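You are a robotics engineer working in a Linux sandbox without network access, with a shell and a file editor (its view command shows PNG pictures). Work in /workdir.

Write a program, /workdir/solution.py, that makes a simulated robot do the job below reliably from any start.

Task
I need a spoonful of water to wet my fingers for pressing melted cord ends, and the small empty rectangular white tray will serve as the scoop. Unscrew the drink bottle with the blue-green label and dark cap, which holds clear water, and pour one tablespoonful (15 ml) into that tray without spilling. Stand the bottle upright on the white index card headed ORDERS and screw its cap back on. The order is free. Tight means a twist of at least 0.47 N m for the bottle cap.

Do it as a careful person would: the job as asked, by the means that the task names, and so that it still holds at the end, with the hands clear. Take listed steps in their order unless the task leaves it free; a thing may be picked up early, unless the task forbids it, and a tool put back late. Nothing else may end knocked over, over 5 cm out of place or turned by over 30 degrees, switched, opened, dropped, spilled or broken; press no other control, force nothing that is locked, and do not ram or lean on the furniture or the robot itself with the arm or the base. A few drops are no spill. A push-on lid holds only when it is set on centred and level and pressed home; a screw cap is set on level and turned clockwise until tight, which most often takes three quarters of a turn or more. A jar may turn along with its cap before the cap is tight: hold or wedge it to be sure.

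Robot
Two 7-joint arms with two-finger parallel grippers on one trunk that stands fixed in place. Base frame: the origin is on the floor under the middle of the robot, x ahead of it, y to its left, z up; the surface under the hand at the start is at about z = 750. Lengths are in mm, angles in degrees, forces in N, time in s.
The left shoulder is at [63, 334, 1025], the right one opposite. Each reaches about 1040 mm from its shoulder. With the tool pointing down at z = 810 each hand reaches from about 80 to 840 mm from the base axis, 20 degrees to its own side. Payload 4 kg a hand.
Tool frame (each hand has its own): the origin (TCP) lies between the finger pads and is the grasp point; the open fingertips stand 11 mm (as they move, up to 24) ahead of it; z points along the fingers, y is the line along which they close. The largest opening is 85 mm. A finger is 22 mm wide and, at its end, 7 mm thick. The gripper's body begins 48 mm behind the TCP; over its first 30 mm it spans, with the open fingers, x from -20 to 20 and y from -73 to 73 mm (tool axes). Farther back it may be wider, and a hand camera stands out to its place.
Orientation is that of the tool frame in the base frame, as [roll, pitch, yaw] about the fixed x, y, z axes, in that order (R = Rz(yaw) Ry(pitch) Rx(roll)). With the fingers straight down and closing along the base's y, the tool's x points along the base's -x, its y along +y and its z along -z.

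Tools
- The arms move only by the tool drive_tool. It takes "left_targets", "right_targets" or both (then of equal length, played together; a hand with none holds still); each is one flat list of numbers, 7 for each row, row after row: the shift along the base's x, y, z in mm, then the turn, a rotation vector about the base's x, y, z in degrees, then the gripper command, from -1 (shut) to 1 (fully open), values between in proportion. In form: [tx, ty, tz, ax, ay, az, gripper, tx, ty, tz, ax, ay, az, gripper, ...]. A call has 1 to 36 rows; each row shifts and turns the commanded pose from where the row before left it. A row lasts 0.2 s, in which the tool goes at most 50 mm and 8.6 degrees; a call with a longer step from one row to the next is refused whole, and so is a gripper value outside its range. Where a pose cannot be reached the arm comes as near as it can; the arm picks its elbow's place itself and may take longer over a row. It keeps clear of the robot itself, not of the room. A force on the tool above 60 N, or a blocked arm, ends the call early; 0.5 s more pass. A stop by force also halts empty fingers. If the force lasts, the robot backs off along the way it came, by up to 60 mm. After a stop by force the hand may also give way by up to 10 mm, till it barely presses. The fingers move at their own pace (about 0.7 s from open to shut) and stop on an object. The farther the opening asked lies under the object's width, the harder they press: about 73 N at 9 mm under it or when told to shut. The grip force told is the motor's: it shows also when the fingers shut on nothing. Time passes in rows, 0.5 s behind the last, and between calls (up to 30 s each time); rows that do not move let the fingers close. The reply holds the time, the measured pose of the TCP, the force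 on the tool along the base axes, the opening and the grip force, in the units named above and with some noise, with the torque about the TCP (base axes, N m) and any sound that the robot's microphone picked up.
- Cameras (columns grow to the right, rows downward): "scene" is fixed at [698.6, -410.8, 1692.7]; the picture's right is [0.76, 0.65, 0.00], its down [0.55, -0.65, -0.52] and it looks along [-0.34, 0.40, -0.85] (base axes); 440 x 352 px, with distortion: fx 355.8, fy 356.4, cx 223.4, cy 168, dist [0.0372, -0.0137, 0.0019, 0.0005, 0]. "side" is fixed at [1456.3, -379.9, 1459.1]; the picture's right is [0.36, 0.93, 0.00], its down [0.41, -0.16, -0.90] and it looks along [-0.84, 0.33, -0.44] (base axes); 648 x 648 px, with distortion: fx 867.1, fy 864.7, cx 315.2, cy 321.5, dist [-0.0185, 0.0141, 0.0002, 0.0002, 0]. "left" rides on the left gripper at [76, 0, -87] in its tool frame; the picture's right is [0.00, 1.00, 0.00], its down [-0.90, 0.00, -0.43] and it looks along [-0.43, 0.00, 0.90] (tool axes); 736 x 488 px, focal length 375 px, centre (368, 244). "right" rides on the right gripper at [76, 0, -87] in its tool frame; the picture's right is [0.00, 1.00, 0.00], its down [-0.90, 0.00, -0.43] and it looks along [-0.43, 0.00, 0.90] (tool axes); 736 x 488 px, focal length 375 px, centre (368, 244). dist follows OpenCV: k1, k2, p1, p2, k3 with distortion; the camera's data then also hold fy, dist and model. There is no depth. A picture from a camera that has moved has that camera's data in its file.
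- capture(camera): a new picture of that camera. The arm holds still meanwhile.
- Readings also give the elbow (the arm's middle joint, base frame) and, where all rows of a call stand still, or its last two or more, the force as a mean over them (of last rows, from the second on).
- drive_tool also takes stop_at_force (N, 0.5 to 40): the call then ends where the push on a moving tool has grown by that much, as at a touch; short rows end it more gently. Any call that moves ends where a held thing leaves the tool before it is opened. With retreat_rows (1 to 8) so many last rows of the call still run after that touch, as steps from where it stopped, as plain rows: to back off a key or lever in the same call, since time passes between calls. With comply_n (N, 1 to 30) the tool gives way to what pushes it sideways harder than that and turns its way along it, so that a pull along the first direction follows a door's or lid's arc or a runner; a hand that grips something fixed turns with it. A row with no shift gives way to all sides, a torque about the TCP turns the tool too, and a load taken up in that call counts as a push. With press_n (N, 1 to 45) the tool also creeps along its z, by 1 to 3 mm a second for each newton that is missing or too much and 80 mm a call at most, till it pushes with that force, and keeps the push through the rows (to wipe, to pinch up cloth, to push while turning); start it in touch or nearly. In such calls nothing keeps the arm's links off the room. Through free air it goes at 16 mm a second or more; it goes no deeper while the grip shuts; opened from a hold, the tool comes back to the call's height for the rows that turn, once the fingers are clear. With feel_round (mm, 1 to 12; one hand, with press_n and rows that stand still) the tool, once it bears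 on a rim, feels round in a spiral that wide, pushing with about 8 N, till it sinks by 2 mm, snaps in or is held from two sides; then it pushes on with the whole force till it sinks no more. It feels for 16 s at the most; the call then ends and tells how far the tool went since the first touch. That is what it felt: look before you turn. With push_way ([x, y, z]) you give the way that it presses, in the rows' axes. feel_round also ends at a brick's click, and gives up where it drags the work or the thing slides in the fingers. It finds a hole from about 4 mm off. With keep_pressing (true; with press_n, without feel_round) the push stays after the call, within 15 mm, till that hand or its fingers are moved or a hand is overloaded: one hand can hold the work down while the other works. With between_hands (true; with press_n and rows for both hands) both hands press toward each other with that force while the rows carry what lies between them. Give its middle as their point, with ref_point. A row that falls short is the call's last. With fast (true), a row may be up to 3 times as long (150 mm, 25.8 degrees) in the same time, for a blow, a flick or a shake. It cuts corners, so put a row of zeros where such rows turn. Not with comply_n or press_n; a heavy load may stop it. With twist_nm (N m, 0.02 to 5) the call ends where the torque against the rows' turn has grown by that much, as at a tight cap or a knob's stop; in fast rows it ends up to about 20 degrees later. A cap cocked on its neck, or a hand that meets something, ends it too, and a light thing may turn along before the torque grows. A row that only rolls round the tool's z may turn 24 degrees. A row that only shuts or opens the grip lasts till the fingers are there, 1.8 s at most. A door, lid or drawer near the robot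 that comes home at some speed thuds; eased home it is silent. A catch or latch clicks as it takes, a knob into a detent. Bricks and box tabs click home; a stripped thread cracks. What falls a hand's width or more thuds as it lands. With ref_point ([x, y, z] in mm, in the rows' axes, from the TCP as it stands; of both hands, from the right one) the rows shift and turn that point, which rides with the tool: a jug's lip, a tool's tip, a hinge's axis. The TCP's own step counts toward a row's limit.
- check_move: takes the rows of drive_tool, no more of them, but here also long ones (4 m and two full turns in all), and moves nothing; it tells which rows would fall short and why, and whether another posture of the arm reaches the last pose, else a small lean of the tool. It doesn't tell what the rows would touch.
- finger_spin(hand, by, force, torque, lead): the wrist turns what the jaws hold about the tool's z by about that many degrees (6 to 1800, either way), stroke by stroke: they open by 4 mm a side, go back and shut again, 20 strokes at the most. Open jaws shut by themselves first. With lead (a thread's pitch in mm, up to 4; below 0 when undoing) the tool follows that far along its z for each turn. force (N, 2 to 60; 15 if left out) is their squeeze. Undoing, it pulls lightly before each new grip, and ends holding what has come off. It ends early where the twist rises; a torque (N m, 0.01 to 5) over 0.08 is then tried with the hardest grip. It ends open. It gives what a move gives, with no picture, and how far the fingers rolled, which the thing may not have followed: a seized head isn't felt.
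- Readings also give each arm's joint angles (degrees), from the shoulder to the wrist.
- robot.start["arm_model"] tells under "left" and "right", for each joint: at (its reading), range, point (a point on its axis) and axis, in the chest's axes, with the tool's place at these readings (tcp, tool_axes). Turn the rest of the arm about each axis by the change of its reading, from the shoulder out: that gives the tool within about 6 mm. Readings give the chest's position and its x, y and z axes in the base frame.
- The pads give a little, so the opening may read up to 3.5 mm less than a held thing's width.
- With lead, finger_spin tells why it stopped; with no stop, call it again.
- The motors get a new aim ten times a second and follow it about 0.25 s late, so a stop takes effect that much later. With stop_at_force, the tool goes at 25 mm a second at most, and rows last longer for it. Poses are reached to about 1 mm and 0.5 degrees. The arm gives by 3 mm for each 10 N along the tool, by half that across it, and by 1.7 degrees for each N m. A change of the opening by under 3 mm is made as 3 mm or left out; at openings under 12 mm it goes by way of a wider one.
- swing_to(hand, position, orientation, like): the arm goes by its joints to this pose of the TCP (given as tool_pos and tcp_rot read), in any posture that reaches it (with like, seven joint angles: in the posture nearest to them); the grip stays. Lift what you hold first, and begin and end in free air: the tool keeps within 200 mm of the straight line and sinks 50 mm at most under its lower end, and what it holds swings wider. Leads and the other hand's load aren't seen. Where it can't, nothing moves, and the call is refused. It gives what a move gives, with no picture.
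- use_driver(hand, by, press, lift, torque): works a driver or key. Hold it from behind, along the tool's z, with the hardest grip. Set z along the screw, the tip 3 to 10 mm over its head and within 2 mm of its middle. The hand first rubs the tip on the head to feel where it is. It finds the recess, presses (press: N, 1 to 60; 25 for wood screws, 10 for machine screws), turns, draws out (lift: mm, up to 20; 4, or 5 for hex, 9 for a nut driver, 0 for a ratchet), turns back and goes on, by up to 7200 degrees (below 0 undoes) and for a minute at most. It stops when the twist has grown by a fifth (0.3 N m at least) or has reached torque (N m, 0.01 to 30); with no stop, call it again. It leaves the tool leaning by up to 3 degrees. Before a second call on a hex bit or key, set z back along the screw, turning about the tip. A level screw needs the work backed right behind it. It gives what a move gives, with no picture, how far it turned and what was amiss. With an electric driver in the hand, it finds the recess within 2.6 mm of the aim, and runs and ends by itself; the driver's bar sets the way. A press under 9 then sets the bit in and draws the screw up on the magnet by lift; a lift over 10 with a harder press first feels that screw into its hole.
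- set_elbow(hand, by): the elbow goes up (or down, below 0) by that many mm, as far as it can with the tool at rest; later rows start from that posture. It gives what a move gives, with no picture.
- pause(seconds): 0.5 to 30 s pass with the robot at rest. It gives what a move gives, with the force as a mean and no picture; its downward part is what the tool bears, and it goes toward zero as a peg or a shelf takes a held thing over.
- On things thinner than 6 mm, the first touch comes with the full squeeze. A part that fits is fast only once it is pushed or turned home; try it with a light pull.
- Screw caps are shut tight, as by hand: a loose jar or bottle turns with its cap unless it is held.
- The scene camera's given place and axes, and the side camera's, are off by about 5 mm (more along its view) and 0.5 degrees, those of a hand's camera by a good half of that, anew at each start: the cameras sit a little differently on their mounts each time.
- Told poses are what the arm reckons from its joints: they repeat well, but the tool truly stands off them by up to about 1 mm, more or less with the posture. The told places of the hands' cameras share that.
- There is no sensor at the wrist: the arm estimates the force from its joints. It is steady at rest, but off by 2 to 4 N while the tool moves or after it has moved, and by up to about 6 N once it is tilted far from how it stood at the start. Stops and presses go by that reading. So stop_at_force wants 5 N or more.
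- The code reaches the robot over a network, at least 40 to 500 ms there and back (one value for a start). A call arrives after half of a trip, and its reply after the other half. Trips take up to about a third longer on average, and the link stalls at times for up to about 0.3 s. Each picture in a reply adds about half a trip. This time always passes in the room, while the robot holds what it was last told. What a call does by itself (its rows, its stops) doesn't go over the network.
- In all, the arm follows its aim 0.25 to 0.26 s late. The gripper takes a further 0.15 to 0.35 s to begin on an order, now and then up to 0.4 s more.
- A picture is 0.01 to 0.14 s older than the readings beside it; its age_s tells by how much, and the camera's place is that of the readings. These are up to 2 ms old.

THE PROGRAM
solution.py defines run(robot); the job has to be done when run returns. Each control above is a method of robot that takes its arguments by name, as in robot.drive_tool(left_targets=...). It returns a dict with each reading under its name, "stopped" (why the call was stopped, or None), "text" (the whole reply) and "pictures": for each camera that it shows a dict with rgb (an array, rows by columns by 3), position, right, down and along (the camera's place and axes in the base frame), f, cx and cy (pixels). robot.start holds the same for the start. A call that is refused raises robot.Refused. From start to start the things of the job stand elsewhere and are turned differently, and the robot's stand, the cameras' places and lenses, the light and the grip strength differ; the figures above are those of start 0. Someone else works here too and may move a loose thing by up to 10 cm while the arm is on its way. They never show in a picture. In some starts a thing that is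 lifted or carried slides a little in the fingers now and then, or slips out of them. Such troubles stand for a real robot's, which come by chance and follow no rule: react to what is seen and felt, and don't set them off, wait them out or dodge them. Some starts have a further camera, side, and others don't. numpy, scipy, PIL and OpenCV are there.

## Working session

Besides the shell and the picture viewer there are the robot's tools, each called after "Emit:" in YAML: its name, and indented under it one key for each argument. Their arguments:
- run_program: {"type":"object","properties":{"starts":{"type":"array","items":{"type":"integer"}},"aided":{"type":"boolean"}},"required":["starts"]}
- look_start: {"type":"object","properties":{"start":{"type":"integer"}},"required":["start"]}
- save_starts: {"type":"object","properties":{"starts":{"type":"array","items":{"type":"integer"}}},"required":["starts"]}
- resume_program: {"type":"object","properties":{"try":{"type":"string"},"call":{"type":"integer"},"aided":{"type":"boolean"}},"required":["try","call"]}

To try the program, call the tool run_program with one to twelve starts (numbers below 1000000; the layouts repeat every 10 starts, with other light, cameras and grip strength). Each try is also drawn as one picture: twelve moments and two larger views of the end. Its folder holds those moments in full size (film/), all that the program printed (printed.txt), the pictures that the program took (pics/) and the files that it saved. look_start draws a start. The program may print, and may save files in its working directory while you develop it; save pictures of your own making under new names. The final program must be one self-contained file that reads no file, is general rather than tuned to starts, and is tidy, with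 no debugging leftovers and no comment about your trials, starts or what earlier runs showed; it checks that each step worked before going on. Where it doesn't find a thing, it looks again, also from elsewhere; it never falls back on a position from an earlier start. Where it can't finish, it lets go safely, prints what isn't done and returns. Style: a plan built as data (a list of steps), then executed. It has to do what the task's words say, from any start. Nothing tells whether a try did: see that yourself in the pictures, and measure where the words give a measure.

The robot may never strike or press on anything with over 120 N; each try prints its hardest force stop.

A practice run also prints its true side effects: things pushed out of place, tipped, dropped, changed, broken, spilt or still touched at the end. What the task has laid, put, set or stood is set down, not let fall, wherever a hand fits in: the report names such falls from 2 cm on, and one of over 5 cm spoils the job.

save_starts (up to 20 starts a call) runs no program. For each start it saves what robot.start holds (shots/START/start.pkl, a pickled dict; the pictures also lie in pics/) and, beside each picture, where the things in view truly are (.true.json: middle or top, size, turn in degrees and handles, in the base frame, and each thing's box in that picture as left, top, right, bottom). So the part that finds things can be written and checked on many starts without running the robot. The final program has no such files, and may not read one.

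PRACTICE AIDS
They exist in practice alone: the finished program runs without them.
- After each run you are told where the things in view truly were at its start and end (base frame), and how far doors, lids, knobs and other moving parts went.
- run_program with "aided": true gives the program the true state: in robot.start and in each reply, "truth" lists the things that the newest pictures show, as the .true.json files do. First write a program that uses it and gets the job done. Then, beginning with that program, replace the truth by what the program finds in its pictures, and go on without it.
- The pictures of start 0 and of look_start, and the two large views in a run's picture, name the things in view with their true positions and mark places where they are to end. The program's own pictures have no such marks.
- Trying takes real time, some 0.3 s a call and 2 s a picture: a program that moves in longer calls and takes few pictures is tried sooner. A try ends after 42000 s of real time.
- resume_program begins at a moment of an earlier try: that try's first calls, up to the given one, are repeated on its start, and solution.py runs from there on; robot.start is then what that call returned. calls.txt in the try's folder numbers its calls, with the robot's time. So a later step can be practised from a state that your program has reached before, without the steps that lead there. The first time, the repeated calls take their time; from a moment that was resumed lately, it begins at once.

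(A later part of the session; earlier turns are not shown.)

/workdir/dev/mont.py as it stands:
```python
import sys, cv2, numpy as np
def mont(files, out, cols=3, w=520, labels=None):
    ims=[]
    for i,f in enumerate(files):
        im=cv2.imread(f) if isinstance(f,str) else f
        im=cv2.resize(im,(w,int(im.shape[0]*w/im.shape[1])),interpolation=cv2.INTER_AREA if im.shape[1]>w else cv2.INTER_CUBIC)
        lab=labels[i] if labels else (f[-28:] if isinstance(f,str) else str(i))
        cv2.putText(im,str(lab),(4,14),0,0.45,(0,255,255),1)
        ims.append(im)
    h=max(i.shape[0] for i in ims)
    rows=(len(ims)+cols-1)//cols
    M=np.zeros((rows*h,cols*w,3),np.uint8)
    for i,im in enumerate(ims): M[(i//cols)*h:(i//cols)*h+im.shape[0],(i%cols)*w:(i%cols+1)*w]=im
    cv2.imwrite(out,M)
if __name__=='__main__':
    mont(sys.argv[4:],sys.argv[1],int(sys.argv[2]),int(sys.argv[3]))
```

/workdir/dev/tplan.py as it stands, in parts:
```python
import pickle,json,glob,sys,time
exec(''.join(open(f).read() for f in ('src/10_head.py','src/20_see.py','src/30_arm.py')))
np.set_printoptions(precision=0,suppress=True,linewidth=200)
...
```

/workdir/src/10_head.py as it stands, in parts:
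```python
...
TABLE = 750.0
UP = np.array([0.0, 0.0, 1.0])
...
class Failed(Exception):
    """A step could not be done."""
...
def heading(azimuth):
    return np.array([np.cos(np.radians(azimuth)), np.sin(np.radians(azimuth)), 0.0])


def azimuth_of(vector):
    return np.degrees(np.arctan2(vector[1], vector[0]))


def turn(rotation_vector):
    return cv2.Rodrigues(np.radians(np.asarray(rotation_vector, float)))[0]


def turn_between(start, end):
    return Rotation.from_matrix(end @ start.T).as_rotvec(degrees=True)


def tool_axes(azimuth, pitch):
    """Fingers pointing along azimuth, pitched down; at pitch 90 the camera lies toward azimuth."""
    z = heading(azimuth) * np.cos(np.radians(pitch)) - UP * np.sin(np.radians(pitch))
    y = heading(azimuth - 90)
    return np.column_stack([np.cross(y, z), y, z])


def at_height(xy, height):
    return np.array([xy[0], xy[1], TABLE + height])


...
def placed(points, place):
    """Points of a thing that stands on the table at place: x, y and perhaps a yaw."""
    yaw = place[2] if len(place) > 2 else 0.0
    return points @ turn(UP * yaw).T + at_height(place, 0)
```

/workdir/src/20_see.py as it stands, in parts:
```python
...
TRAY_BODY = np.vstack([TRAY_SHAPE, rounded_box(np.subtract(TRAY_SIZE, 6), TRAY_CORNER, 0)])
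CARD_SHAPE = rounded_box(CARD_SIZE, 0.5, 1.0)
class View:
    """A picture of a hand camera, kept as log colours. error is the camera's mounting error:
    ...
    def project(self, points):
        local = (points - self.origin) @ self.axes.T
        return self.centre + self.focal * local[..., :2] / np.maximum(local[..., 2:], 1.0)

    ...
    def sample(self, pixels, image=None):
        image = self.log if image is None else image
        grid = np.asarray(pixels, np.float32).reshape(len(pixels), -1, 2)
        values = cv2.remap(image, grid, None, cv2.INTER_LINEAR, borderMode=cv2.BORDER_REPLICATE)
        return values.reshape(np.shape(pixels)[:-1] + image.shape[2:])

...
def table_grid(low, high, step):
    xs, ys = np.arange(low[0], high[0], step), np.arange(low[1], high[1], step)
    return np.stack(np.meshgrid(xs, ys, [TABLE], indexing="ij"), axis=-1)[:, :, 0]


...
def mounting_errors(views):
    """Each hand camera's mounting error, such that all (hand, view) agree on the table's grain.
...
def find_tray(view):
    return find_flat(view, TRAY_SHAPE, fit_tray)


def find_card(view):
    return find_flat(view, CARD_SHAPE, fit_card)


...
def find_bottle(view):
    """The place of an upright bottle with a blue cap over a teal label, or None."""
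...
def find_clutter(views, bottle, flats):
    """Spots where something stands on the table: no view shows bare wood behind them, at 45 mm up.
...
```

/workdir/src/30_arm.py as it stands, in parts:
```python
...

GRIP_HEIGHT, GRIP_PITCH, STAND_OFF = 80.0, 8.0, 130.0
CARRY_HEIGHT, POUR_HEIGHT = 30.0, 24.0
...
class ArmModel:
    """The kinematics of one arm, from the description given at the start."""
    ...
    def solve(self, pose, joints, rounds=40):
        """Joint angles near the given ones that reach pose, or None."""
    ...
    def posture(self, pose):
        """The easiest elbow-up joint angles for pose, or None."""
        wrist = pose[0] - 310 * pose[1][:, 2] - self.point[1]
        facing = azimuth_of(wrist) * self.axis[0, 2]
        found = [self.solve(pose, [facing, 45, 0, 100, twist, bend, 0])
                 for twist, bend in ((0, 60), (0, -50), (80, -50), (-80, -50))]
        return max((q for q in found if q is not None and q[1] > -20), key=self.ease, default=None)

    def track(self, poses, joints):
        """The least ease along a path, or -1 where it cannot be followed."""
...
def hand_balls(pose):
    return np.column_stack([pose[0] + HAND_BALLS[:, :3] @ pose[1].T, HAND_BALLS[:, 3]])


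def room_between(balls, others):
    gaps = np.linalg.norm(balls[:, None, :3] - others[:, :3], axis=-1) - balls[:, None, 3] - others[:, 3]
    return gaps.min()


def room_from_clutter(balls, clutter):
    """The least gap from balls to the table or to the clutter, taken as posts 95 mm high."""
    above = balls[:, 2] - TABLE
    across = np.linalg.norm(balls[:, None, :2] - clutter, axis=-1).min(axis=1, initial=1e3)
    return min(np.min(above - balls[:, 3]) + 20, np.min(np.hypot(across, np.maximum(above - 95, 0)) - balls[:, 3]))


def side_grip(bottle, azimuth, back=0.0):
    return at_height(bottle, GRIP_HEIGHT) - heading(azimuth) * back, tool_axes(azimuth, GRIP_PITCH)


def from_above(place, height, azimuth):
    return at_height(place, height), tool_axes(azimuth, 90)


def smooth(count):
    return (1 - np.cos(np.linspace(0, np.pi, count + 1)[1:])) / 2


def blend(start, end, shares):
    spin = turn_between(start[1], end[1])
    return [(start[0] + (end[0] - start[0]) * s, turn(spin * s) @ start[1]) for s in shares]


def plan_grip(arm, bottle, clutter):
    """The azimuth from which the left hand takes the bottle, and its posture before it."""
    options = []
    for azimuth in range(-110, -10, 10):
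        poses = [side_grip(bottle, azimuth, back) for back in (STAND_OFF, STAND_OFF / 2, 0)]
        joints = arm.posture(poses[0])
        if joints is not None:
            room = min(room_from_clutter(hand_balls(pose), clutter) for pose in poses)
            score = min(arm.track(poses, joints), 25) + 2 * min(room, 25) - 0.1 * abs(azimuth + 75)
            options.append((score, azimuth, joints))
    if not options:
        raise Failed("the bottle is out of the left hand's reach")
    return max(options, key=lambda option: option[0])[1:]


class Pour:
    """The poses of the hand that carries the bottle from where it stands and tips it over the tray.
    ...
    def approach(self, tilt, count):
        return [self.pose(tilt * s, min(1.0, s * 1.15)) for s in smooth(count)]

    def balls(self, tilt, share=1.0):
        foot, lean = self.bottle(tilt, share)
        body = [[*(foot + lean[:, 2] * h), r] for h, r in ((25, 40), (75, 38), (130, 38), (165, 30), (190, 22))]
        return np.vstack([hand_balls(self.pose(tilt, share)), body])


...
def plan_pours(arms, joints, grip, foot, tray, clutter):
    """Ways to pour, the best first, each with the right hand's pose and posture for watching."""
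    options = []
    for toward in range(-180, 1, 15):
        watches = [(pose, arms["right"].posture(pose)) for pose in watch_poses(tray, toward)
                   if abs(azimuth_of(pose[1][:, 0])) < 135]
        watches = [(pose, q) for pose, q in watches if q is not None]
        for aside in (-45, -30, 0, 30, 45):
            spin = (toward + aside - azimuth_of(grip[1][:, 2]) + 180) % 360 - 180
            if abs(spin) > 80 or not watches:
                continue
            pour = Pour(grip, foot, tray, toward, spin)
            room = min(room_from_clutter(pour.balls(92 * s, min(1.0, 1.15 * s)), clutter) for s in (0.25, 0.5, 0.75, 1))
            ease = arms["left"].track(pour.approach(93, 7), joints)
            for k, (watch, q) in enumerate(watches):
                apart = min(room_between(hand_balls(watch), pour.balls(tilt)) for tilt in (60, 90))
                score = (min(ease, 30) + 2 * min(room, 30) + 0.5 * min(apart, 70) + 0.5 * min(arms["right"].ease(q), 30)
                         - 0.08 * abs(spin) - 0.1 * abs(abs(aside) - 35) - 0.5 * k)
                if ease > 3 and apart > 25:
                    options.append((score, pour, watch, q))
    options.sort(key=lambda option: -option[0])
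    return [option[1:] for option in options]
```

```bash
cd /workdir; python3 - <<'E'
s=open('src/30_arm.py').read()
s=s.replace('''        found = [self.solve(pose, [facing, 45, 0, 100, twist, bend, 0])
                 for twist, bend in ((0, 60), (0, -50), (80, -50), (-80, -50))]
        return max((q for q in found if q is not None and q[1] > -20), key=self.ease, default=None)
''','''        wrists = ((0, 70),) if pose[1][2, 2] < -0.7 else ((80, -50), (0, -50), (-80, -50))
        found = [self.solve(pose, [facing, 40, 0, 100, twist, bend, roll])
                 for twist, bend in wrists for roll in (0, -100, 100)]
        return max((q for q in found if q is not None and q[1] > -20), key=self.ease, default=None)
''')
s=s.replace("for tilt in (60, 90))","for tilt in (60, 90))")
s=s.replace('''                apart = min(room_between(hand_balls(watch), pour.balls(tilt)) for tilt in (60, 90))
''','''                apart = room_between(hand_balls(watch), swept)
''')
s=s.replace('''            room = min(room_from_clutter(pour.balls(92 * s, min(1.0, 1.15 * s)), clutter) for s in (0.25, 0.5, 0.75, 1))
''','''            swept = np.vstack([pour.balls(92 * s, min(1.0, 1.15 * s)) for s in np.linspace(0, 1, 6)])
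            room = room_from_clutter(swept, clutter)
''')
s=s.replace('''def side_grip(bottle, azimuth, back=0.0):
    return at_height(bottle, GRIP_HEIGHT) - heading(azimuth) * back, tool_axes(azimuth, GRIP_PITCH)
''','''def side_grip(bottle, azimuth, back=0.0, raised=0.0):
    return at_height(bottle, GRIP_HEIGHT + raised) - heading(azimuth) * back, tool_axes(azimuth, GRIP_PITCH)
''')
s=s.replace('''        poses = [side_grip(bottle, azimuth, back) for back in (STAND_OFF, STAND_OFF / 2, 0)]
        joints = arm.posture(poses[0])
        if joints is not None:
            room = min(room_from_clutter(hand_balls(pose), clutter) for pose in poses)
            score = min(arm.track(poses, joints), 25) + 2 * min(room, 25) - 0.1 * abs(azimuth + 75)
''','''        poses = [side_grip(bottle, azimuth, back) for back in (STAND_OFF, STAND_OFF / 2, 0)]
        low = arm.posture(poses[0])
        joints = None if low is None else arm.solve(side_grip(bottle, azimuth, STAND_OFF, SWING_RISE), low)
        if joints is not None:
            room = min(room_from_clutter(hand_balls(pose), clutter) for pose in poses)
            score = min(arm.track(poses, joints), 22) + 2 * min(room, 25) - 0.1 * abs(azimuth + 75)
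''')
s=s.replace('and its posture before it."""','and its posture high above the stand-off."""')
s=s.replace("GRIP_HEIGHT, GRIP_PITCH, STAND_OFF = 80.0, 8.0, 130.0","GRIP_HEIGHT, GRIP_PITCH, STAND_OFF, SWING_RISE = 80.0, 8.0, 130.0, 240.0")
open('src/30_arm.py','w').write(s)
E
cat > src/40_hands.py <<'E'
# ---------------------------------------------------------------- driving the robot

HANDS = ("left", "right")
OPEN = 85.0
MOST_ROWS = 36


class Hands:
    """The robot's controls, in terms of poses: (position, axes) of a tool."""

    def __init__(self, robot):
        self.robot = robot
        self.state = robot.start
        chest = np.array(robot.start["chest position"])
        self.arms = {hand: ArmModel(robot.start["arm_model"][hand], chest) for hand in HANDS}
        self.aim = {hand: self.pose(hand) for hand in HANDS}
        self.opening = {hand: OPEN for hand in HANDS}
        self.camera_error = {hand: np.zeros(6) for hand in HANDS}

    def call(self, name, **arguments):
        reply = getattr(self.robot, name)(**arguments)
        if "left_tool_pos" in reply:
            self.state = reply
        return reply

    def read(self, hand, name):
        return np.array(self.state[f"{hand}_{name}"], float)

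    def pose(self, hand):
        return self.read(hand, "tool_pos"), Rotation.from_euler("xyz", self.read(hand, "tcp_rot"), True).as_matrix()

    def look(self, hand):
        return View(self.call("capture", camera=hand)["pictures"][hand], self.camera_error[hand])

    def rows(self, hand, poses):
        rows, last = [], self.aim[hand]
        for pose in poses:
            rows += [*(pose[0] - last[0]), *turn_between(last[1], pose[1]), 2 * self.opening[hand] / OPEN - 1]
            last = pose
        return [float(value) for value in rows]

    def follow(self, hand, poses, **options):
        """Go through the poses, one in each row. Returns why the hand stopped early, or None."""
        for first in range(0, len(poses), MOST_ROWS):
            part = poses[first:first + MOST_ROWS]
            stopped = self.call("drive_tool", **{f"{hand}_targets": self.rows(hand, part)}, **options)["stopped"]
            here = self.pose(hand)
            astray = np.linalg.norm(here[0] - part[-1][0]) > 12 or np.linalg.norm(turn_between(here[1], part[-1][1])) > 5
            self.aim[hand] = here if stopped or astray or "press_n" in options else part[-1]
            if stopped or astray:
                return stopped or "it fell short"
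        return None

    def can_follow(self, hand, poses):
        return "short" not in self.call("check_move", **{f"{hand}_targets": self.rows(hand, poses)})["text"]

    def line(self, hand, pose, speed):
        """Rows to pose at a peak speed in mm a row. A hand that points down turns the way its wrist allows."""
        start, spin = self.aim[hand], turn_between(self.aim[hand][1], pose[1])
        extra = 0.0
        if max(start[1][2, 2], pose[1][2, 2]) < -0.95:
            arm = self.arms[hand]
            roll = self.read(hand, "joint angles")[6] - spin[2] * np.sign(arm.axis[6] @ arm.tool[:, 2])
            extra = -np.sign(spin[2]) * 360 if abs(roll) > 180 else 0.0
        effort = max(np.linalg.norm(pose[0] - start[0]) / speed, np.linalg.norm(spin + extra * UP) / min(8, speed / 4))
        shares = smooth(int(1.6 * effort) + 1)
        return [(p, turn(UP * extra * s) @ axes) for (p, axes), s in zip(blend(start, pose, shares), shares)]

    def go(self, hand, pose, speed=45.0, opening=None):
        if opening is not None:
            self.opening[hand] = opening
        stopped = self.follow(hand, self.line(hand, pose, speed) + [pose])
        if stopped:
            raise Failed(f"the {hand} hand did not get to {np.round(pose[0])}: {stopped}")

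    def shift(self, hand, by, speed=45.0):
        self.go(hand, (self.aim[hand][0] + by, self.aim[hand][1]), speed)

    def trim(self, hand, pose):
        """Take out what is left between the hand and pose."""
        for _ in range(3):
            here, aim = self.pose(hand), self.aim[hand]
            miss, twist = pose[0] - here[0], turn_between(here[1], pose[1])
            if np.linalg.norm(miss) < 0.6 and np.linalg.norm(twist) < 0.35:
                return
            self.follow(hand, blend(aim, (aim[0] + 0.8 * miss, turn(0.8 * twist) @ aim[1]), [0.5, 1, 1]))

    def lower(self, hand, by, force=6.0):
        """Sink by at most so much; tells whether something was met."""
        position, axes = self.aim[hand]
        steps = np.linspace(0, by, int(by / 1.5) + 2)[1:]
        return bool(self.follow(hand, [(position - UP * s, axes) for s in steps], stop_at_force=force))

    def grip(self, hand, opening):
        self.opening[hand] = opening
        self.follow(hand, [self.aim[hand]] * 4)

    def swing(self, hand, pose, joints=None):
        joints = self.arms[hand].posture(pose) if joints is None else joints
        target = dict(hand=hand, position=pose[0].tolist(),
                      orientation=Rotation.from_matrix(pose[1]).as_euler("xyz", True).tolist())
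        for posture in ([] if joints is None else [dict(like=joints.tolist())]) + [{}]:
            try:
                stopped = self.call("swing_to", **target, **posture)["stopped"]
            except self.robot.Refused:
                continue
            self.aim[hand] = self.pose(hand)
            if not stopped:
                return self.go(hand, pose)
        raise Failed(f"the {hand} arm found no way to {np.round(pose[0])}")

    def spin(self, hand, **arguments):
        reply = self.call("finger_spin", hand=hand, **arguments)
        self.aim[hand] = self.pose(hand)
        return reply["stopped"] or ""


E
cat > dev/job_cal.py <<'E'
HOLD = 56.0
class Puddle:
    def __init__(self, tray, dry):
        self.tray=tray; self.dry=dry
        self.grid=placed(table_grid((-90,-75),(90,75),0.5)-UP*(TABLE-2.5),tray)
        g=table_grid((-90,-75),(90,75),0.5)
        d=np.maximum(abs(g[...,0])-60,abs(g[...,1])-42.5)
        self.floor=d<-6; self.around=d>8
    def area(self, view):
        a,b=[np.log(cv2.GaussianBlur(v.sample(v.project(self.grid),v.rgb),(0,0),2.5)+3) for v in (self.dry,view)]
        d=b-a; lit=self.around&(a.mean(-1)>np.median(a.mean(-1)[self.around]))
        d-=np.median(d[lit],axis=0)
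        wet=((d[...,2]-d[...,0]>0.02)&(d[...,0]<-0.02))|(d.mean(-1)>0.2)
        wet=ndimage.binary_opening(wet&self.floor,np.ones((5,5)))
        return wet.sum()*0.25

class Job:
    def __init__(self, robot):
        self.hands=Hands(robot)
    def survey(self):
        H=self.hands
        views=[(h,View(H.state['pictures'][h])) for h in HANDS]
        for h,y in (('left',270),('right',-130)): H.swing(h,from_above((480,y),400,0)); views.append((h,H.look(h)))
        for h,y,s in (('left',270,1),('right',-130,-1)):
            for p in (from_above((400,y),330,-90*s),from_above((470,y-40*s),420,90*s)):
                H.go(h,p); views.append((h,H.look(h)))
        H.camera_error=mounting_errors(views)
        def agreed(find):
            f=[p for p in (find(v) for _,v in views[:1:-1]) if p is not None]
            print(np.round(f,1).tolist()); return min(f,key=lambda p:sum(np.linalg.norm(p[:2]-o[:2]) for o in f))
        self.bottle,self.tray,self.card=agreed(find_bottle),agreed(find_tray),agreed(find_card)
        self.clutter=find_clutter([v for _,v in views],self.bottle,[(TRAY_BODY,self.tray),(CARD_SHAPE,self.card)])
    def see_bottle(self):
        H=self.hands
        for k in range(3):
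            p=find_bottle(H.look('right'))
            if p is not None:
                moved=np.linalg.norm(p-self.bottle); self.bottle=p; print('bottle',p.round(1)); return moved
            H.go('right',from_above(self.bottle,430,-60+100*k))
        raise Failed('no bottle')
    def hold(self):
        H=self.hands
        H.go('left',from_above((450,420),380,0))
        H.go('right',from_above(self.bottle,310,-60)); self.see_bottle()
        self.az,q=plan_grip(H.arms['left'],self.bottle,self.clutter)
        H.swing('left',side_grip(self.bottle,self.az,STAND_OFF+40,SWING_RISE),q)
        while True:
            H.go('left',side_grip(self.bottle,self.az,STAND_OFF),30); H.trim('left',side_grip(self.bottle,self.az,STAND_OFF))
            if self.see_bottle()<3: break
        mark('level0'); H.look('left')
        H.go('left',side_grip(self.bottle,self.az,55),25); self.see_bottle()
        H.go('left',side_grip(self.bottle,self.az),12); H.trim('left',side_grip(self.bottle,self.az))
        H.grip('left',70); H.grip('left',HOLD); print('grip',HOLD,H.read('left','width'),H.read('left','gripper_force'))
        mark('held'); H.look('left'); self.see_bottle()
    def unscrew(self):
        H=self.hands
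        H.go('right',from_above(self.bottle,250,-60),opening=62); self.see_bottle()
        H.go('right',from_above(self.bottle,211,-60),10); H.trim('right',from_above(self.bottle,211,-60))
        print(H.spin('right',by=-720,force=30,torque=1.5,lead=-3),H.state['text'].split('rolled')[1].split()[1:4]); H.opening['right']=0
        self.off=H.pose('right'); print('off',self.off[0],H.read('right','joint angles'),H.read('right','width'))
        H.shift('right',UP*45,10); mark('capoff'); H.look('right'); H.look('left')
        H.go('right',(at_height(self.bottle,290)+45*H.aim['right'][1][:,0]*-1,H.aim['right'][1])); mark('mouth'); H.look('right')
    def pour(self):
        H=self.hands
        grip=H.pose('left')
        for k in range(3):
            ways=plan_pours(H.arms,H.read('left','joint angles'),grip,at_height(self.bottle,0),self.tray,self.clutter)
            pour,watch,_=ways[0]
            print('toward',pour.toward,'spin',pour.spin,H.call('check_move',left_targets=H.rows('left',pour.approach(92,12)))['text'][:300])
            H.go('right',(at_height(watch[0],290),watch[1])); H.go('right',watch); mark('tray')
            t=find_tray(H.look('right')); print('tray',t)
            if t is None:
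                H.go('right',from_above(self.tray,380,0)); t=find_tray(H.look('right'))
            moved=np.linalg.norm(t[:2]-self.tray[:2]); self.tray=t
            if moved<8: break
            H.go('right',(at_height(watch[0],290),watch[1]))
        pour=Pour(grip,at_height(self.bottle,0),self.tray,pour.toward,pour.spin)
        H.go('left',pour.pose(0,0),10)
        rest=83.0
        print(H.follow('left',pour.approach(rest,35)+[pour.pose(rest)]))
        def tilt():
            return np.degrees(np.arccos((H.pose('left')[1]@grip[1].T)[2,2]))
        mark('dry %.1f'%rest); pud=Puddle(self.tray,H.look('right')); H.look('left')
        peak,area=START,0
        for k in range(22):
            new=rest if area>150 else peak-2.5
            path=[rest+(peak-rest)*s for s in smooth(4)]+[peak]*DWELL+[peak+(new-peak)*s for s in smooth(4)]+[new]*2
            H.follow('left',[pour.pose(a) for a in path]); rest=new
            mark('sip %.2f'%peak); v=H.look('right'); H.look('left'); a=pud.area(v)
            print('t',H.state['t'],'peak',peak,'rest',rest,'is %.2f'%tilt(),'area',a)
            if a<150: pud.dry=v; peak+=0.6
            elif a-area<700: peak+=0.3
            area=a
            if a>GOAL or peak>95: break
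        H.follow('left',[pour.pose(rest)]*5); mark('settled'); print(pud.area(H.look('right')))
        H.follow('left',pour.approach(rest,30)[::-1]+[pour.pose(0,0)])
        mark('wet'); H.look('right'); H.look('left')
        H.go('left',(grip[0]+UP*8,grip[1]),10); print('met',H.lower('left',9),H.pose('left')[0]-grip[0])
        H.grip('left',OPEN); H.go('left',side_grip(self.bottle,self.az,STAND_OFF),20); H.trim('left',side_grip(self.bottle,self.az,STAND_OFF))
        mark('level1'); H.look('left')
        H.go('left',side_grip(self.bottle,self.az),15); H.trim('left',side_grip(self.bottle,self.az))
        H.grip('left',70); H.grip('left',HOLD); mark('held1'); H.look('left')
    def screw(self):
        H=self.hands
        H.go('right',(at_height(H.aim['right'][0],290),H.aim['right'][1]))
        R=tool_axes(azimuth_of(self.off[1][:,0])-15,90)
        H.go('right',(at_height(self.bottle,290)-45*R[:,0],R)); mark('mouth1'); H.look('right')
        p=(at_height(self.off[0],232),R); H.go('right',p,15); H.trim('right',p); mark('over'); H.look('right')
        print('met',H.lower('right',22),H.pose('right')[0],H.read('right','wrist_force'))
        print(H.spin('right',by=720,force=30,torque=0.65,lead=3),H.state['text'].split('chest axes')[1][55:],H.pose('right')[0]); H.opening['right']=62
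        H.grip('right',62); H.shift('right',UP*100,20); mark('capped'); self.see_bottle()
        H.grip('left',OPEN); H.go('left',side_grip(self.bottle,self.az,STAND_OFF),20); mark('level2'); H.look('left')
        H.go('right',from_above((420,-330),380,0))
    def to_card(self):
        H=self.hands
        H.go('left',side_grip(self.bottle,self.az,STAND_OFF+20,SWING_RISE))
        H.swing('left',from_above(self.card,380,0)); c=find_card(H.look('left')); print('card',c); self.card=self.card if c is None else c
        H.go('left',from_above(self.bottle,300,0),opening=62); b=find_bottle(H.look('left')); print(b); self.bottle=self.bottle if b is None else b
        H.go('left',from_above(self.bottle,211,0),15); H.grip('left',35); print(H.read('left','width'),H.read('left','gripper_force'))
        H.shift('left',UP*26,10); mark('lifted'); H.look('left')
        H.go('left',from_above(self.card,237,0),25); H.look('left'); H.shift('left',-UP*16,8); print('met',H.lower('left',11),H.pose('left')[0])
        H.grip('left',70); H.shift('left',UP*120,20); print(find_bottle(H.look('left')))

def run(robot):
    global HOLD,START,DWELL,GOAL
    rng=np.random.default_rng(int(abs(robot.start['left_tool_pos'][0])*10))
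    HOLD=float(rng.choice([57,53,48])); START=87.0; DWELL=int(rng.choice([2,4])); GOAL=float(rng.choice([4000,5500,7000]))
    print('HOLD',HOLD,'DWELL',DWELL,'GOAL',GOAL)
    j=Job(robot)
    for f in (j.survey,j.hold,j.unscrew,j.pour,j.screw,j.to_card): f()
E
cat > dev/logger.py <<'E'

import pickle as _pk, builtins as _bi, traceback as _tb
_LOG=[]; _TAG=['']; _OUT=[]
def mark(t): _TAG[0]=t
def print(*a):
    _OUT.append(' '.join(str(x) for x in a))
class _Proxy:
    def __init__(s,r): s._r=r; s.start=r.start; s.Refused=r.Refused; s.n=0; s.last=r.start; s.calls=[]
    def __getattr__(s,name):
        f=getattr(s._r,name)
        def g(**k):
            s.n+=1
            out=f(**k)
            if 'left_tool_pos' in out: s.last=out
            s.calls.append((s.n,name,k,{a:b for a,b in out.items() if a!='pictures'}))
            if name=='capture':
                c=k['camera']; p=dict(out['pictures'][c]); p.update(tag=_TAG[0],n=s.n,cam=c,read={a:b for a,b in s.last.items() if a not in('pictures','text','arm_model')}); _LOG.append(p)
            return out
        return g
_run=run
def run(robot):
    p=_Proxy(robot)
    for c in ('left','right'):
        if c in robot.start['pictures']:
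            q=dict(robot.start['pictures'][c]); q.update(tag='start',n=0,cam=c,read={a:b for a,b in robot.start.items() if a not in('pictures','text')}); _LOG.append(q)
    try: _run(p)
    except Exception: print(_tb.format_exc()[-900:]); _bi.print('EXC',_tb.format_exc()[-200:])
    finally:
        _pk.dump(_LOG,open('log.pkl','wb')); _pk.dump(p.calls,open('calls.pkl','wb')); open('out.txt','w').write('\n'.join(_OUT)+'\n')
E
python3 dev/tplan.py | tail -10
# dry rehearsal first: the cap stays on and nothing is tipped far
python3 - <<'E'
s=open('dev/job_cal.py').read()
s=s.replace("rest=83.0","rest=12.0").replace("for k in range(22):","for k in range(0):").replace("H.follow('left',[pour.pose(rest)]*5); ","")
s=s.replace("pour.approach(rest,35)+[pour.pose(rest)]","[pour.pose(0,0)]").replace("pour.approach(rest,30)[::-1]+","")
open('tmp/job_dry.py','w').write(s)
E
cat src/10_head.py src/20_see.py src/30_arm.py src/40_hands.py tmp/job_dry.py dev/logger.py > solution.py; python3 -c "import solution"
```

```text
0 az -80 [  3.  70. -18. 105.  71. -64.   0.] toward -105 spin 5 ease 35 room 41 apart 77 watch -15 [-23.  24. -25. 111.  14.  47. -24.] 162 1.1
1 az -80 [-34.  82. -46. 108. 108. -37.  -8.] toward -180 spin -55 ease 34 room 35 apart 86 watch -90 [  2.  55. -98. 127.  57.  75. 143.] 157 1.3
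2 az -80 [-36.  82. -46. 111. 107. -35.  -5.] toward -60 spin -10 ease 28 room 41 apart 93 watch 30 [ -6.  29. -32. 105.  19.  51.  -5.] 171 1.5
3 az -90 [-23.  81. -44. 103. 112. -41. -15.] toward -105 spin -15 ease 34 room 41 apart 76 watch 5 [-45.   6. -31. 136.   5.  38.  15.] 118 1.7
4 az -80 [ -0.  70. -16. 105.  76. -66.  -2.] toward -105 spin 5 ease 35 room 41 apart 77 watch -15 [-18.  26. -24. 109.  14.  48. -27.] 167 1.3
5 az -80 [  4.  70. -19. 107.  69. -64.   3.] toward -105 spin 5 ease 34 room 41 apart 77 watch -15 [-35.  22. -28. 115.  14.  46. -16.] 154 1.1
6 az -70 [-50.  85. -48. 120. 101. -31.   7.] toward -90 spin -65 ease 23 room 28 apart 93 watch 20 [ 20.  15. -22. 124.   9.  42. -28.] 83 1.2
7 az -60 [-54.  92. -55. 121.  77. -24.  30.] toward -75 spin -45 ease 17 room 33 apart 93 watch 15 [ 20.  25. -22. 109.  12.  48. -33.] 88 1.1
8 az -80 [ -1.  70. -16. 103.  77. -66.  -4.] toward -45 spin -10 ease 32 room 35 apart 93 watch 45 [-26.  22. -39. 118.  20.  46.  20.] 153 1.1
9 az -80 [-35.  86. -51. 113. 101. -29.   2.] toward -45 spin 5 ease 27 room 41 apart 90 watch 25 [-10.  33. -31.  99.  20.  54.  -5.] 177 1.6
```

Emit:
run_program:
  starts: [31,36,38]
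  aided: true

```text
start 31: the program ran to its end; ended at 284 s after 107 calls; force stops 0; side effects: blue drink broken; picture: runs/007_start31/film.png
truly, at the start (base frame, mm): sports drink bottle middle [520.0, 50.0, 852.0], turned -57.0 degrees; bead tray middle [332.0, -115.0, 759.0], turned 159.0 degrees; index card middle [452.0, 343.0, 751.0], turned -115.0 degrees; bottle cap middle [520.0, 50.0, 950.0], turned -57.0 degrees; shaker lid middle [677.0, 135.0, 831.0], turned -52.0 degrees; pepper dial middle [676.0, 136.0, 830.0], turned to 90.0 degrees (shut 0.0, open 90.0)
truly, at the end (base frame, mm): sports drink bottle middle [452.0, 342.0, 854.0], turned -63.0 degrees; bead tray middle [332.0, -115.0, 759.0], turned 159.0 degrees; index card middle [452.0, 343.0, 751.0], turned -115.0 degrees; bottle cap middle [452.0, 342.0, 952.0], turned -23.0 degrees; paracord offcut middle [566.0, 426.0, 752.0]; shaker lid middle [677.0, 135.0, 831.0], turned -52.0 degrees; pepper dial middle [676.0, 136.0, 830.0], turned to 90.0 degrees (shut 0.0, open 90.0); pepper shaker middle [677.0, 135.0, 791.0], turned -52.0 degrees; shaker lid middle [706.0, 98.0, 831.0], turned -70.0 degrees; salt dial middle [707.0, 98.0, 830.0], turned to 0.0 degrees (shut 0.0, open 90.0)
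truly, parts that move: pepper dial turns from 0 (shut) to 90 (open) degrees: 90 at the start, 90 to 90 on the way, 90 at the end; salt dial turns from 0 (shut) to 90 (open) degrees: 0 at the start, 0 to 0 on the way, 0 at the end; left sunglasses arm turns from 0 (shut) to 82 (open) degrees: -0 at the start, -0 to -0 on the way, -0 at the end; right sunglasses arm turns from 0 (shut) to 90 (open) degrees: 0 at the start, 0 to 0 on the way, 0 at the end; green plunger slides from 0 (shut) to 4 (open) mm: -0 at the start, -0 to -0 on the way, -0 at the end

start 36: the program ran to its end; ended at 64 s after 20 calls; force stops 0; side effects: none; picture: runs/007_start36/film.png
truly, at the start (base frame, mm): sports drink bottle middle [496.0, 129.0, 852.0], turned 72.0 degrees; bead tray middle [282.0, -16.0, 759.0], turned 3.0 degrees; index card middle [310.0, 253.0, 751.0], turned -27.0 degrees; bottle cap middle [496.0, 129.0, 950.0], turned 72.0 degrees; paracord offcut middle [516.0, 476.0, 752.0]; shaker lid middle [627.0, 185.0, 831.0], turned -52.0 degrees; pepper dial middle [626.0, 186.0, 830.0], turned to 90.0 degrees (shut 0.0, open 90.0); paracord middle [580.0, 103.0, 753.0]; shaker lid middle [656.0, 148.0, 831.0], turned -70.0 degrees; salt dial middle [657.0, 148.0, 830.0], turned to 0.0 degrees (shut 0.0, open 90.0); pepper shaker middle [627.0, 185.0, 791.0], turned -52.0 degrees; green plunger middle [645.0, 612.0, 756.0], slid to -0.0 (shut 0.0, open 4.0); cord lock middle [655.0, 608.0, 756.0], turned -115.0 degrees; left sunglasses arm middle [696.0, -24.0, 773.0], turned to -0.0 degrees (shut 0.0, open 82.0); salt shaker middle [656.0, 148.0, 791.0], turned -70.0 degrees
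truly, at the end (base frame, mm): sports drink bottle middle [496.0, 129.0, 852.0], turned 72.0 degrees; bead tray middle [282.0, -16.0, 759.0], turned 3.0 degrees; index card middle [310.0, 253.0, 751.0], turned -27.0 degrees; bottle cap middle [496.0, 129.0, 950.0], turned 72.0 degrees; shaker lid middle [627.0, 185.0, 831.0], turned -52.0 degrees; pepper dial middle [626.0, 186.0, 830.0], turned to 90.0 degrees (shut 0.0, open 90.0); shaker lid middle [656.0, 148.0, 831.0], turned -70.0 degrees; salt dial middle [657.0, 148.0, 830.0], turned to 0.0 degrees (shut 0.0, open 90.0); pepper shaker middle [627.0, 185.0, 791.0], turned -52.0 degrees; salt shaker middle [656.0, 148.0, 791.0], turned -70.0 degrees; paracord middle [580.0, 103.0, 753.0]; paracord offcut middle [516.0, 476.0, 752.0]; left sunglasses arm middle [696.0, -24.0, 773.0], turned to -0.0 degrees (shut 0.0, open 82.0)
truly, parts that move: pepper dial turns from 0 (shut) to 90 (open) degrees: 90 at the start, 90 to 90 on the way, 90 at the end; salt dial turns from 0 (shut) to 90 (open) degrees: 0 at the start, 0 to 0 on the way, 0 at the end; green plunger slides from 0 (shut) to 4 (open) mm: -0 at the start, -0 to -0 on the way, -0 at the end; left sunglasses arm turns from 0 (shut) to 82 (open) degrees: -0 at the start, -0 to -0 on the way, -0 at the end; right sunglasses arm turns from 0 (shut) to 90 (open) degrees: 0 at the start, 0 to 0 on the way, 0 at the end
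EXC e "solution.py", line 616, in go
    raise Failed(f"the {hand} hand did not get to {np.round(pose[0])}: {stopped}")
<run_path>.Failed: the right hand did not get to [ 497.  131. 1180.]: it fell short

start 38: the program ran to its end; ended at 266 s after 88 calls; force stops 0; side effects: blue drink/cap on the floor; blue drink is still touched; picture: runs/007_start38/film.png
truly, at the start (base frame, mm): sports drink bottle middle [542.0, -49.0, 852.0], turned 158.0 degrees; bead tray middle [333.0, -198.0, 759.0], turned -173.0 degrees; index card middle [459.0, 321.0, 751.0], turned -60.0 degrees; bottle cap middle [542.0, -49.0, 950.0], turned 158.0 degrees; shaker lid middle [676.0, 136.0, 831.0], turned -52.0 degrees; pepper dial middle [676.0, 136.0, 830.0], turned to 90.0 degrees (shut 0.0, open 90.0); shaker lid middle [706.0, 98.0, 831.0], turned -70.0 degrees; salt dial middle [707.0, 98.0, 830.0], turned to 0.0 degrees (shut 0.0, open 90.0); pepper shaker middle [676.0, 136.0, 791.0], turned -52.0 degrees; paracord offcut middle [566.0, 426.0, 752.0]; paracord middle [630.0, 53.0, 753.0]; salt shaker middle [706.0, 98.0, 791.0], turned -70.0 degrees
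truly, at the end (base frame, mm): sports drink bottle middle [546.0, -51.0, 852.0], turned 152.0 degrees; bead tray middle [333.0, -198.0, 759.0], turned -173.0 degrees; index card middle [459.0, 321.0, 751.0], turned -60.0 degrees; paracord middle [630.0, 53.0, 753.0]; left sunglasses arm middle [746.0, -73.0, 773.0], turned to -0.0 degrees (shut 0.0, open 82.0); shaker lid middle [706.0, 98.0, 831.0], turned -70.0 degrees; salt dial middle [707.0, 98.0, 830.0], turned to 0.0 degrees (shut 0.0, open 90.0); salt shaker middle [706.0, 98.0, 791.0], turned -70.0 degrees; shaker lid middle [676.0, 136.0, 831.0], turned -52.0 degrees; pepper dial middle [676.0, 136.0, 830.0], turned to 90.0 degrees (shut 0.0, open 90.0); pepper shaker middle [676.0, 136.0, 791.0], turned -52.0 degrees; right sunglasses arm middle [761.0, -194.0, 773.0], turned to 0.0 degrees (shut 0.0, open 90.0); sunglasses middle [820.0, -124.0, 771.0], turned -82.0 degrees; lighter middle [729.0, -347.0, 758.0], turned 130.0 degrees; beaded sleeve middle [725.0, -351.0, 758.0], turned 130.0 degrees; sports drink bottle middle [902.0, -189.0, 852.0], turned -80.0 degrees
truly, parts that move: pepper dial turns from 0 (shut) to 90 (open) degrees: 90 at the start, 90 to 90 on the way, 90 at the end; salt dial turns from 0 (shut) to 90 (open) degrees: 0 at the start, 0 to 0 on the way, 0 at the end; left sunglasses arm turns from 0 (shut) to 82 (open) degrees: -0 at the start, -0 to -0 on the way, -0 at the end; right sunglasses arm turns from 0 (shut) to 90 (open) degrees: 0 at the start, 0 to 0 on the way, 0 at the end; spark wheel turns from 0 (shut) to 360 (open) degrees: 0 at the start, 0 to 0 on the way, 0 at the end; gas lever slides from 0 (shut) to 3 (open) mm: -0 at the start, -0 to -0 on the way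, -0 at the end
EXC bottle()
                                                                    ~~~~~~~~~~~~~~~^^
  File "solution.py", line 699, in see_bottle
    raise Failed('no bottle')
<run_path>.Failed: no bottle
```

```bash
cd /workdir; for d in runs/007*; do echo == $d; cut -c1-260 $d/out.txt; done
```

```text
== runs/007_start31
HOLD 48.0 DWELL 2 GOAL 5500.0
[[521.4, 48.1], [520.8, 51.0], [520.8, 48.9], [520.5, 49.4]]
[[332.8, -117.7, 159.3], [332.2, -115.6, 159.3], [332.7, -119.1, 159.3], [332.1, -115.9, 159.1], [331.5, -118.1, 159.0]]
[[451.7, 342.1, 64.7], [452.1, 342.3, 64.8]]
bottle [521.3  49.1]
bottle [521.2  49.1]
bottle [521.1  49.4]
grip 48.0 63.6 64.1
bottle [521.5  48.1]
bottle [520.1  48.8]
it has come off its thread and is still held ['-280.0', 'strokes:', '2']
off [522.9  48.  969. ] [ 20.7  51.1 -48.9  54.8  35.9  87.1 161. ] 40.4
toward -180 spin -55.1979341421964 left hand would fall short: row 9, 10, 11 (row 9: the arm would meet the other arm; short by 26.0 mm and 13.0 degrees; another posture of the arm reaches the last pose)
tray None
None
0.0
met False [-0.1  0.3 -0.1]
met True [523.3  48.3 963.8] [0.1 0.3 1.1]
the twist at the wrist rose to the torque asked for ingers rolled: 579.0
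strokes: 5
stopped: the twist at the wrist rose to the torque asked for [520.   45.6 962.8]
bottle [521.6  47.6]
card [452.52132803 342.3300335   64.71590826]
[519.2621868   46.90453377]
40.4 39.3
met True [452.2 342.1 963. ]
[451.39934171 341.79336037]
== runs/007_start36
HOLD 48.0 DWELL 2 GOAL 4000.0
[[497.0, 127.7], [496.3, 132.0], [497.5, 128.6], [497.2, 130.9]]
[[282.6, -17.3, 5.0], [281.8, -17.0, 3.2], [281.2, -17.6, 3.5]]
[[308.3, 253.2, 152.9], [308.6, 252.4, 153.0], [308.4, 252.4, 152.8]]
Traceback (most recent call last):
  File "solution.py", line 815, in run
    try: _run(p)
         ~~~~^^^
  File "solution.py", line 789, in run
    for f in (j.survey,j.hold,j.unscrew,j.pour,j.screw,j.to_card): f()
                                                                   ~^^
  File "solution.py", line 703, in hold
    H.go('right',from_above(self.bottle,310,-60)); self.see_bottle()
                                                   ~~~~~~~~~~~~~~~^^
  File "solution.py", line 698, in see_bottle
    H.go('right',from_above(self.bottle,430,-60+100*k))
    ~~~~^^^^^^^^^^^^^^^^^^^^^^^^^^^^^^^^^^^^^^^^^^^^^^^
  File "solution.py", line 616, in go
    raise Failed(f"the {hand} hand did not get to {np.round(pose[0])}: {stopped}")
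<run_path>.Failed: the right hand did not get to [ 497.  131. 1180.]: it fell short

== runs/007_start38
HOLD 57.0 DWELL 4 GOAL 7000.0
[[542.6, -47.2], [541.4, -43.9], [541.3, -48.0]]
[[333.6, -196.5, 6.9], [332.9, -200.4, 7.9], [333.5, -197.4, 6.8], [332.4, -199.2, 6.3]]
[[455.9, 319.7, 121.0], [456.3, 321.0, 120.5], [456.7, 320.0, 120.4]]
bottle [543.1 -47.8]
bottle [543.  -47.7]
bottle [542.7 -47.6]
grip 57.0 63.6 53.0
bottle [544.5 -49.6]
bottle [544.  -49.2]
it has come off its thread and is still held ['-280.0', 'strokes:', '2']
off [545.1 -50.4 968.9] [  4.   50.  -60.8  66.1  42.2  85.3 162.7] 40.9
toward -105 spin -24.880852846563585 every row is in reach
tray [ 331.71453625 -197.99766375    7.07976471]
None
0.0
met False [-0.4 -0.2  1.2]
met True [545.9 -50.1 969.5] [-1.4 -0.1  0.9]
the grip shut on nothing eard: thud
fingers rolled: 261.0
strokes: 5
stopped: the grip shut on nothing [547.9 -46.  978.9]
Traceback (most recent call last):
  File "solution.py", line 815, in run
    try: _run(p)
         ~~~~^^^
  File "solution.py", line 789, in run
    for f in (j.survey,j.hold,j.unscrew,j.pour,j.screw,j.to_card): f()
                                                                   ~^^
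  File "solution.py", line 770, in screw
    H.grip('right',62); H.shift('right',UP*100,20); mark('capped'); self.see_bottle()
                                                                    ~~~~~~~~~~~~~~~^^
  File "solution.py", line 699, in see_bottle
    raise Failed('no bottle')
<run_path>.Failed: no bottle
```

```bash
cd /workdir
python3 - <<'E'
import pickle,sys,cv2
sys.path.insert(0,'dev')
from mont import mont
import numpy as np
ims=[];labs=[]
for s in (31,38):
    L=pickle.load(open(f'runs/007_start{s}/log.pkl','rb'))
    for tag,cam in (('capoff','right'),('mouth1','right'),('over','right'),('held1','left')):
        p=[p for p in L if p['tag']==tag and p['cam']==cam][0]
        ims.append(p['rgb'][60:,140:600,::-1].copy()); labs.append(f'{s} {tag}')
    C=pickle.load(open(f'runs/007_start{s}/calls.pkl','rb'))
    last=None
    for n,name,k,o in C:
        if 'left_width' in o and name!='capture':
            key=(round(o['left_width']),round(o['left_gripper_force']/3))
            if key!=last and o['left_width']<80: print(s,n,name,o['left_width'],o['left_gripper_force'],o['left_tool_pos'],[(t['centre'],t['yaw'],t['tilt']) for t in o.get('truth',[]) if t['name']=='sports drink bottle'][:1])
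            last=key
L=pickle.load(open(f'runs/007_start36/log.pkl','rb')); print(L[-1]['read']['right_tool_pos'],L[-1]['read']['right_joint angles'],L[-1]['tag'])
mont(ims,'tmp/m.png',4,400,labs)
cv2.imwrite('tmp/a.png',cv2.resize(L[-1]['rgb'][:,:,::-1],None,fx=.7,fy=.7))
E
```

```text
31 31 drive_tool 70.8 2.9 [520.6, 49.7, 830.6] [([520.0, 50.0, 852.0], -57.0, 0)]
31 32 drive_tool 63.6 64.1 [520.6, 49.9, 830.9] [([520.0, 48.0, 852.0], -57.0, 0)]
31 37 drive_tool 63.6 64.9 [520.6, 49.7, 830.9] [([520.0, 48.0, 852.0], -57.0, 0)]
31 38 drive_tool 63.6 63.9 [520.6, 49.6, 830.9] [([520.0, 48.0, 852.0], -57.0, 0)]
31 41 finger_spin 56.9 54.7 [521.0, 49.9, 831.2] [([521.0, 47.0, 852.0], -57.0, 0)]
31 72 drive_tool 70.0 0.0 [520.3, 48.8, 830.0] [([521.0, 47.0, 852.0], -57.0, 0)]
31 73 drive_tool 56.9 54.5 [520.2, 49.4, 830.6] [([520.0, 46.0, 852.0], -58.0, 0)]
31 83 finger_spin 54.4 53.4 [520.0, 49.4, 830.6] [([520.0, 48.0, 852.0], -63.0, 0)]
31 95 drive_tool 62.4 0.1 [521.4, 47.4, 1049.5] [([519.0, 48.0, 852.0], -63.0, 0)]
31 98 drive_tool 40.4 39.3 [519.3, 47.1, 960.8] [([519.0, 48.0, 852.0], -63.0, 0)]
31 105 drive_tool 70.0 0.1 [452.3, 342.1, 963.0] [([452.0, 342.0, 854.0], -63.0, 0)]
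38 28 drive_tool 70.0 6.4 [542.3, -47.4, 830.1] [([544.0, -49.0, 852.0], 159.0, 0)]
38 29 drive_tool 63.6 53.0 [542.2, -47.3, 830.6] [([544.0, -51.0, 852.0], 159.0, 0)]
38 40 finger_spin 62.4 38.1 [542.1, -47.4, 830.6] [([544.0, -51.0, 852.0], 159.0, 0)]
38 41 drive_tool 62.4 37.4 [542.0, -47.4, 830.6] [([544.0, -51.0, 852.0], 159.0, 0)]
38 44 drive_tool 62.4 38.1 [542.0, -47.4, 830.6] [([544.0, -51.0, 852.0], 159.0, 0)]
38 51 drive_tool 62.4 37.0 [541.4, -47.1, 860.5] [([543.0, -50.0, 881.0], 156.0, 1)]
38 70 drive_tool 70.3 0.5 [543.9, -49.0, 830.4] [([545.0, -51.0, 852.0], 157.0, 0)]
38 71 drive_tool 61.6 36.0 [544.3, -48.7, 831.2] [([546.0, -53.0, 852.0], 157.0, 0)]
38 80 finger_spin 61.3 34.4 [544.4, -48.4, 831.0] [([546.0, -51.0, 852.0], 152.0, 0)]
38 82 drive_tool 61.3 34.6 [544.4, -48.4, 831.0] [([546.0, -51.0, 852.0], 152.0, 0)]
38 84 drive_tool 61.3 34.3 [544.4, -48.4, 831.0] [([546.0, -51.0, 852.0], 152.0, 0)]
38 88 drive_tool 61.3 34.7 [544.4, -48.4, 831.0] [([546.0, -51.0, 852.0], 152.0, 0)]
[497.3, 131.8, 1060.1] [48.0, 53.3, 10.0, 19.2, -8.5, 108.1, -104.8] 
```

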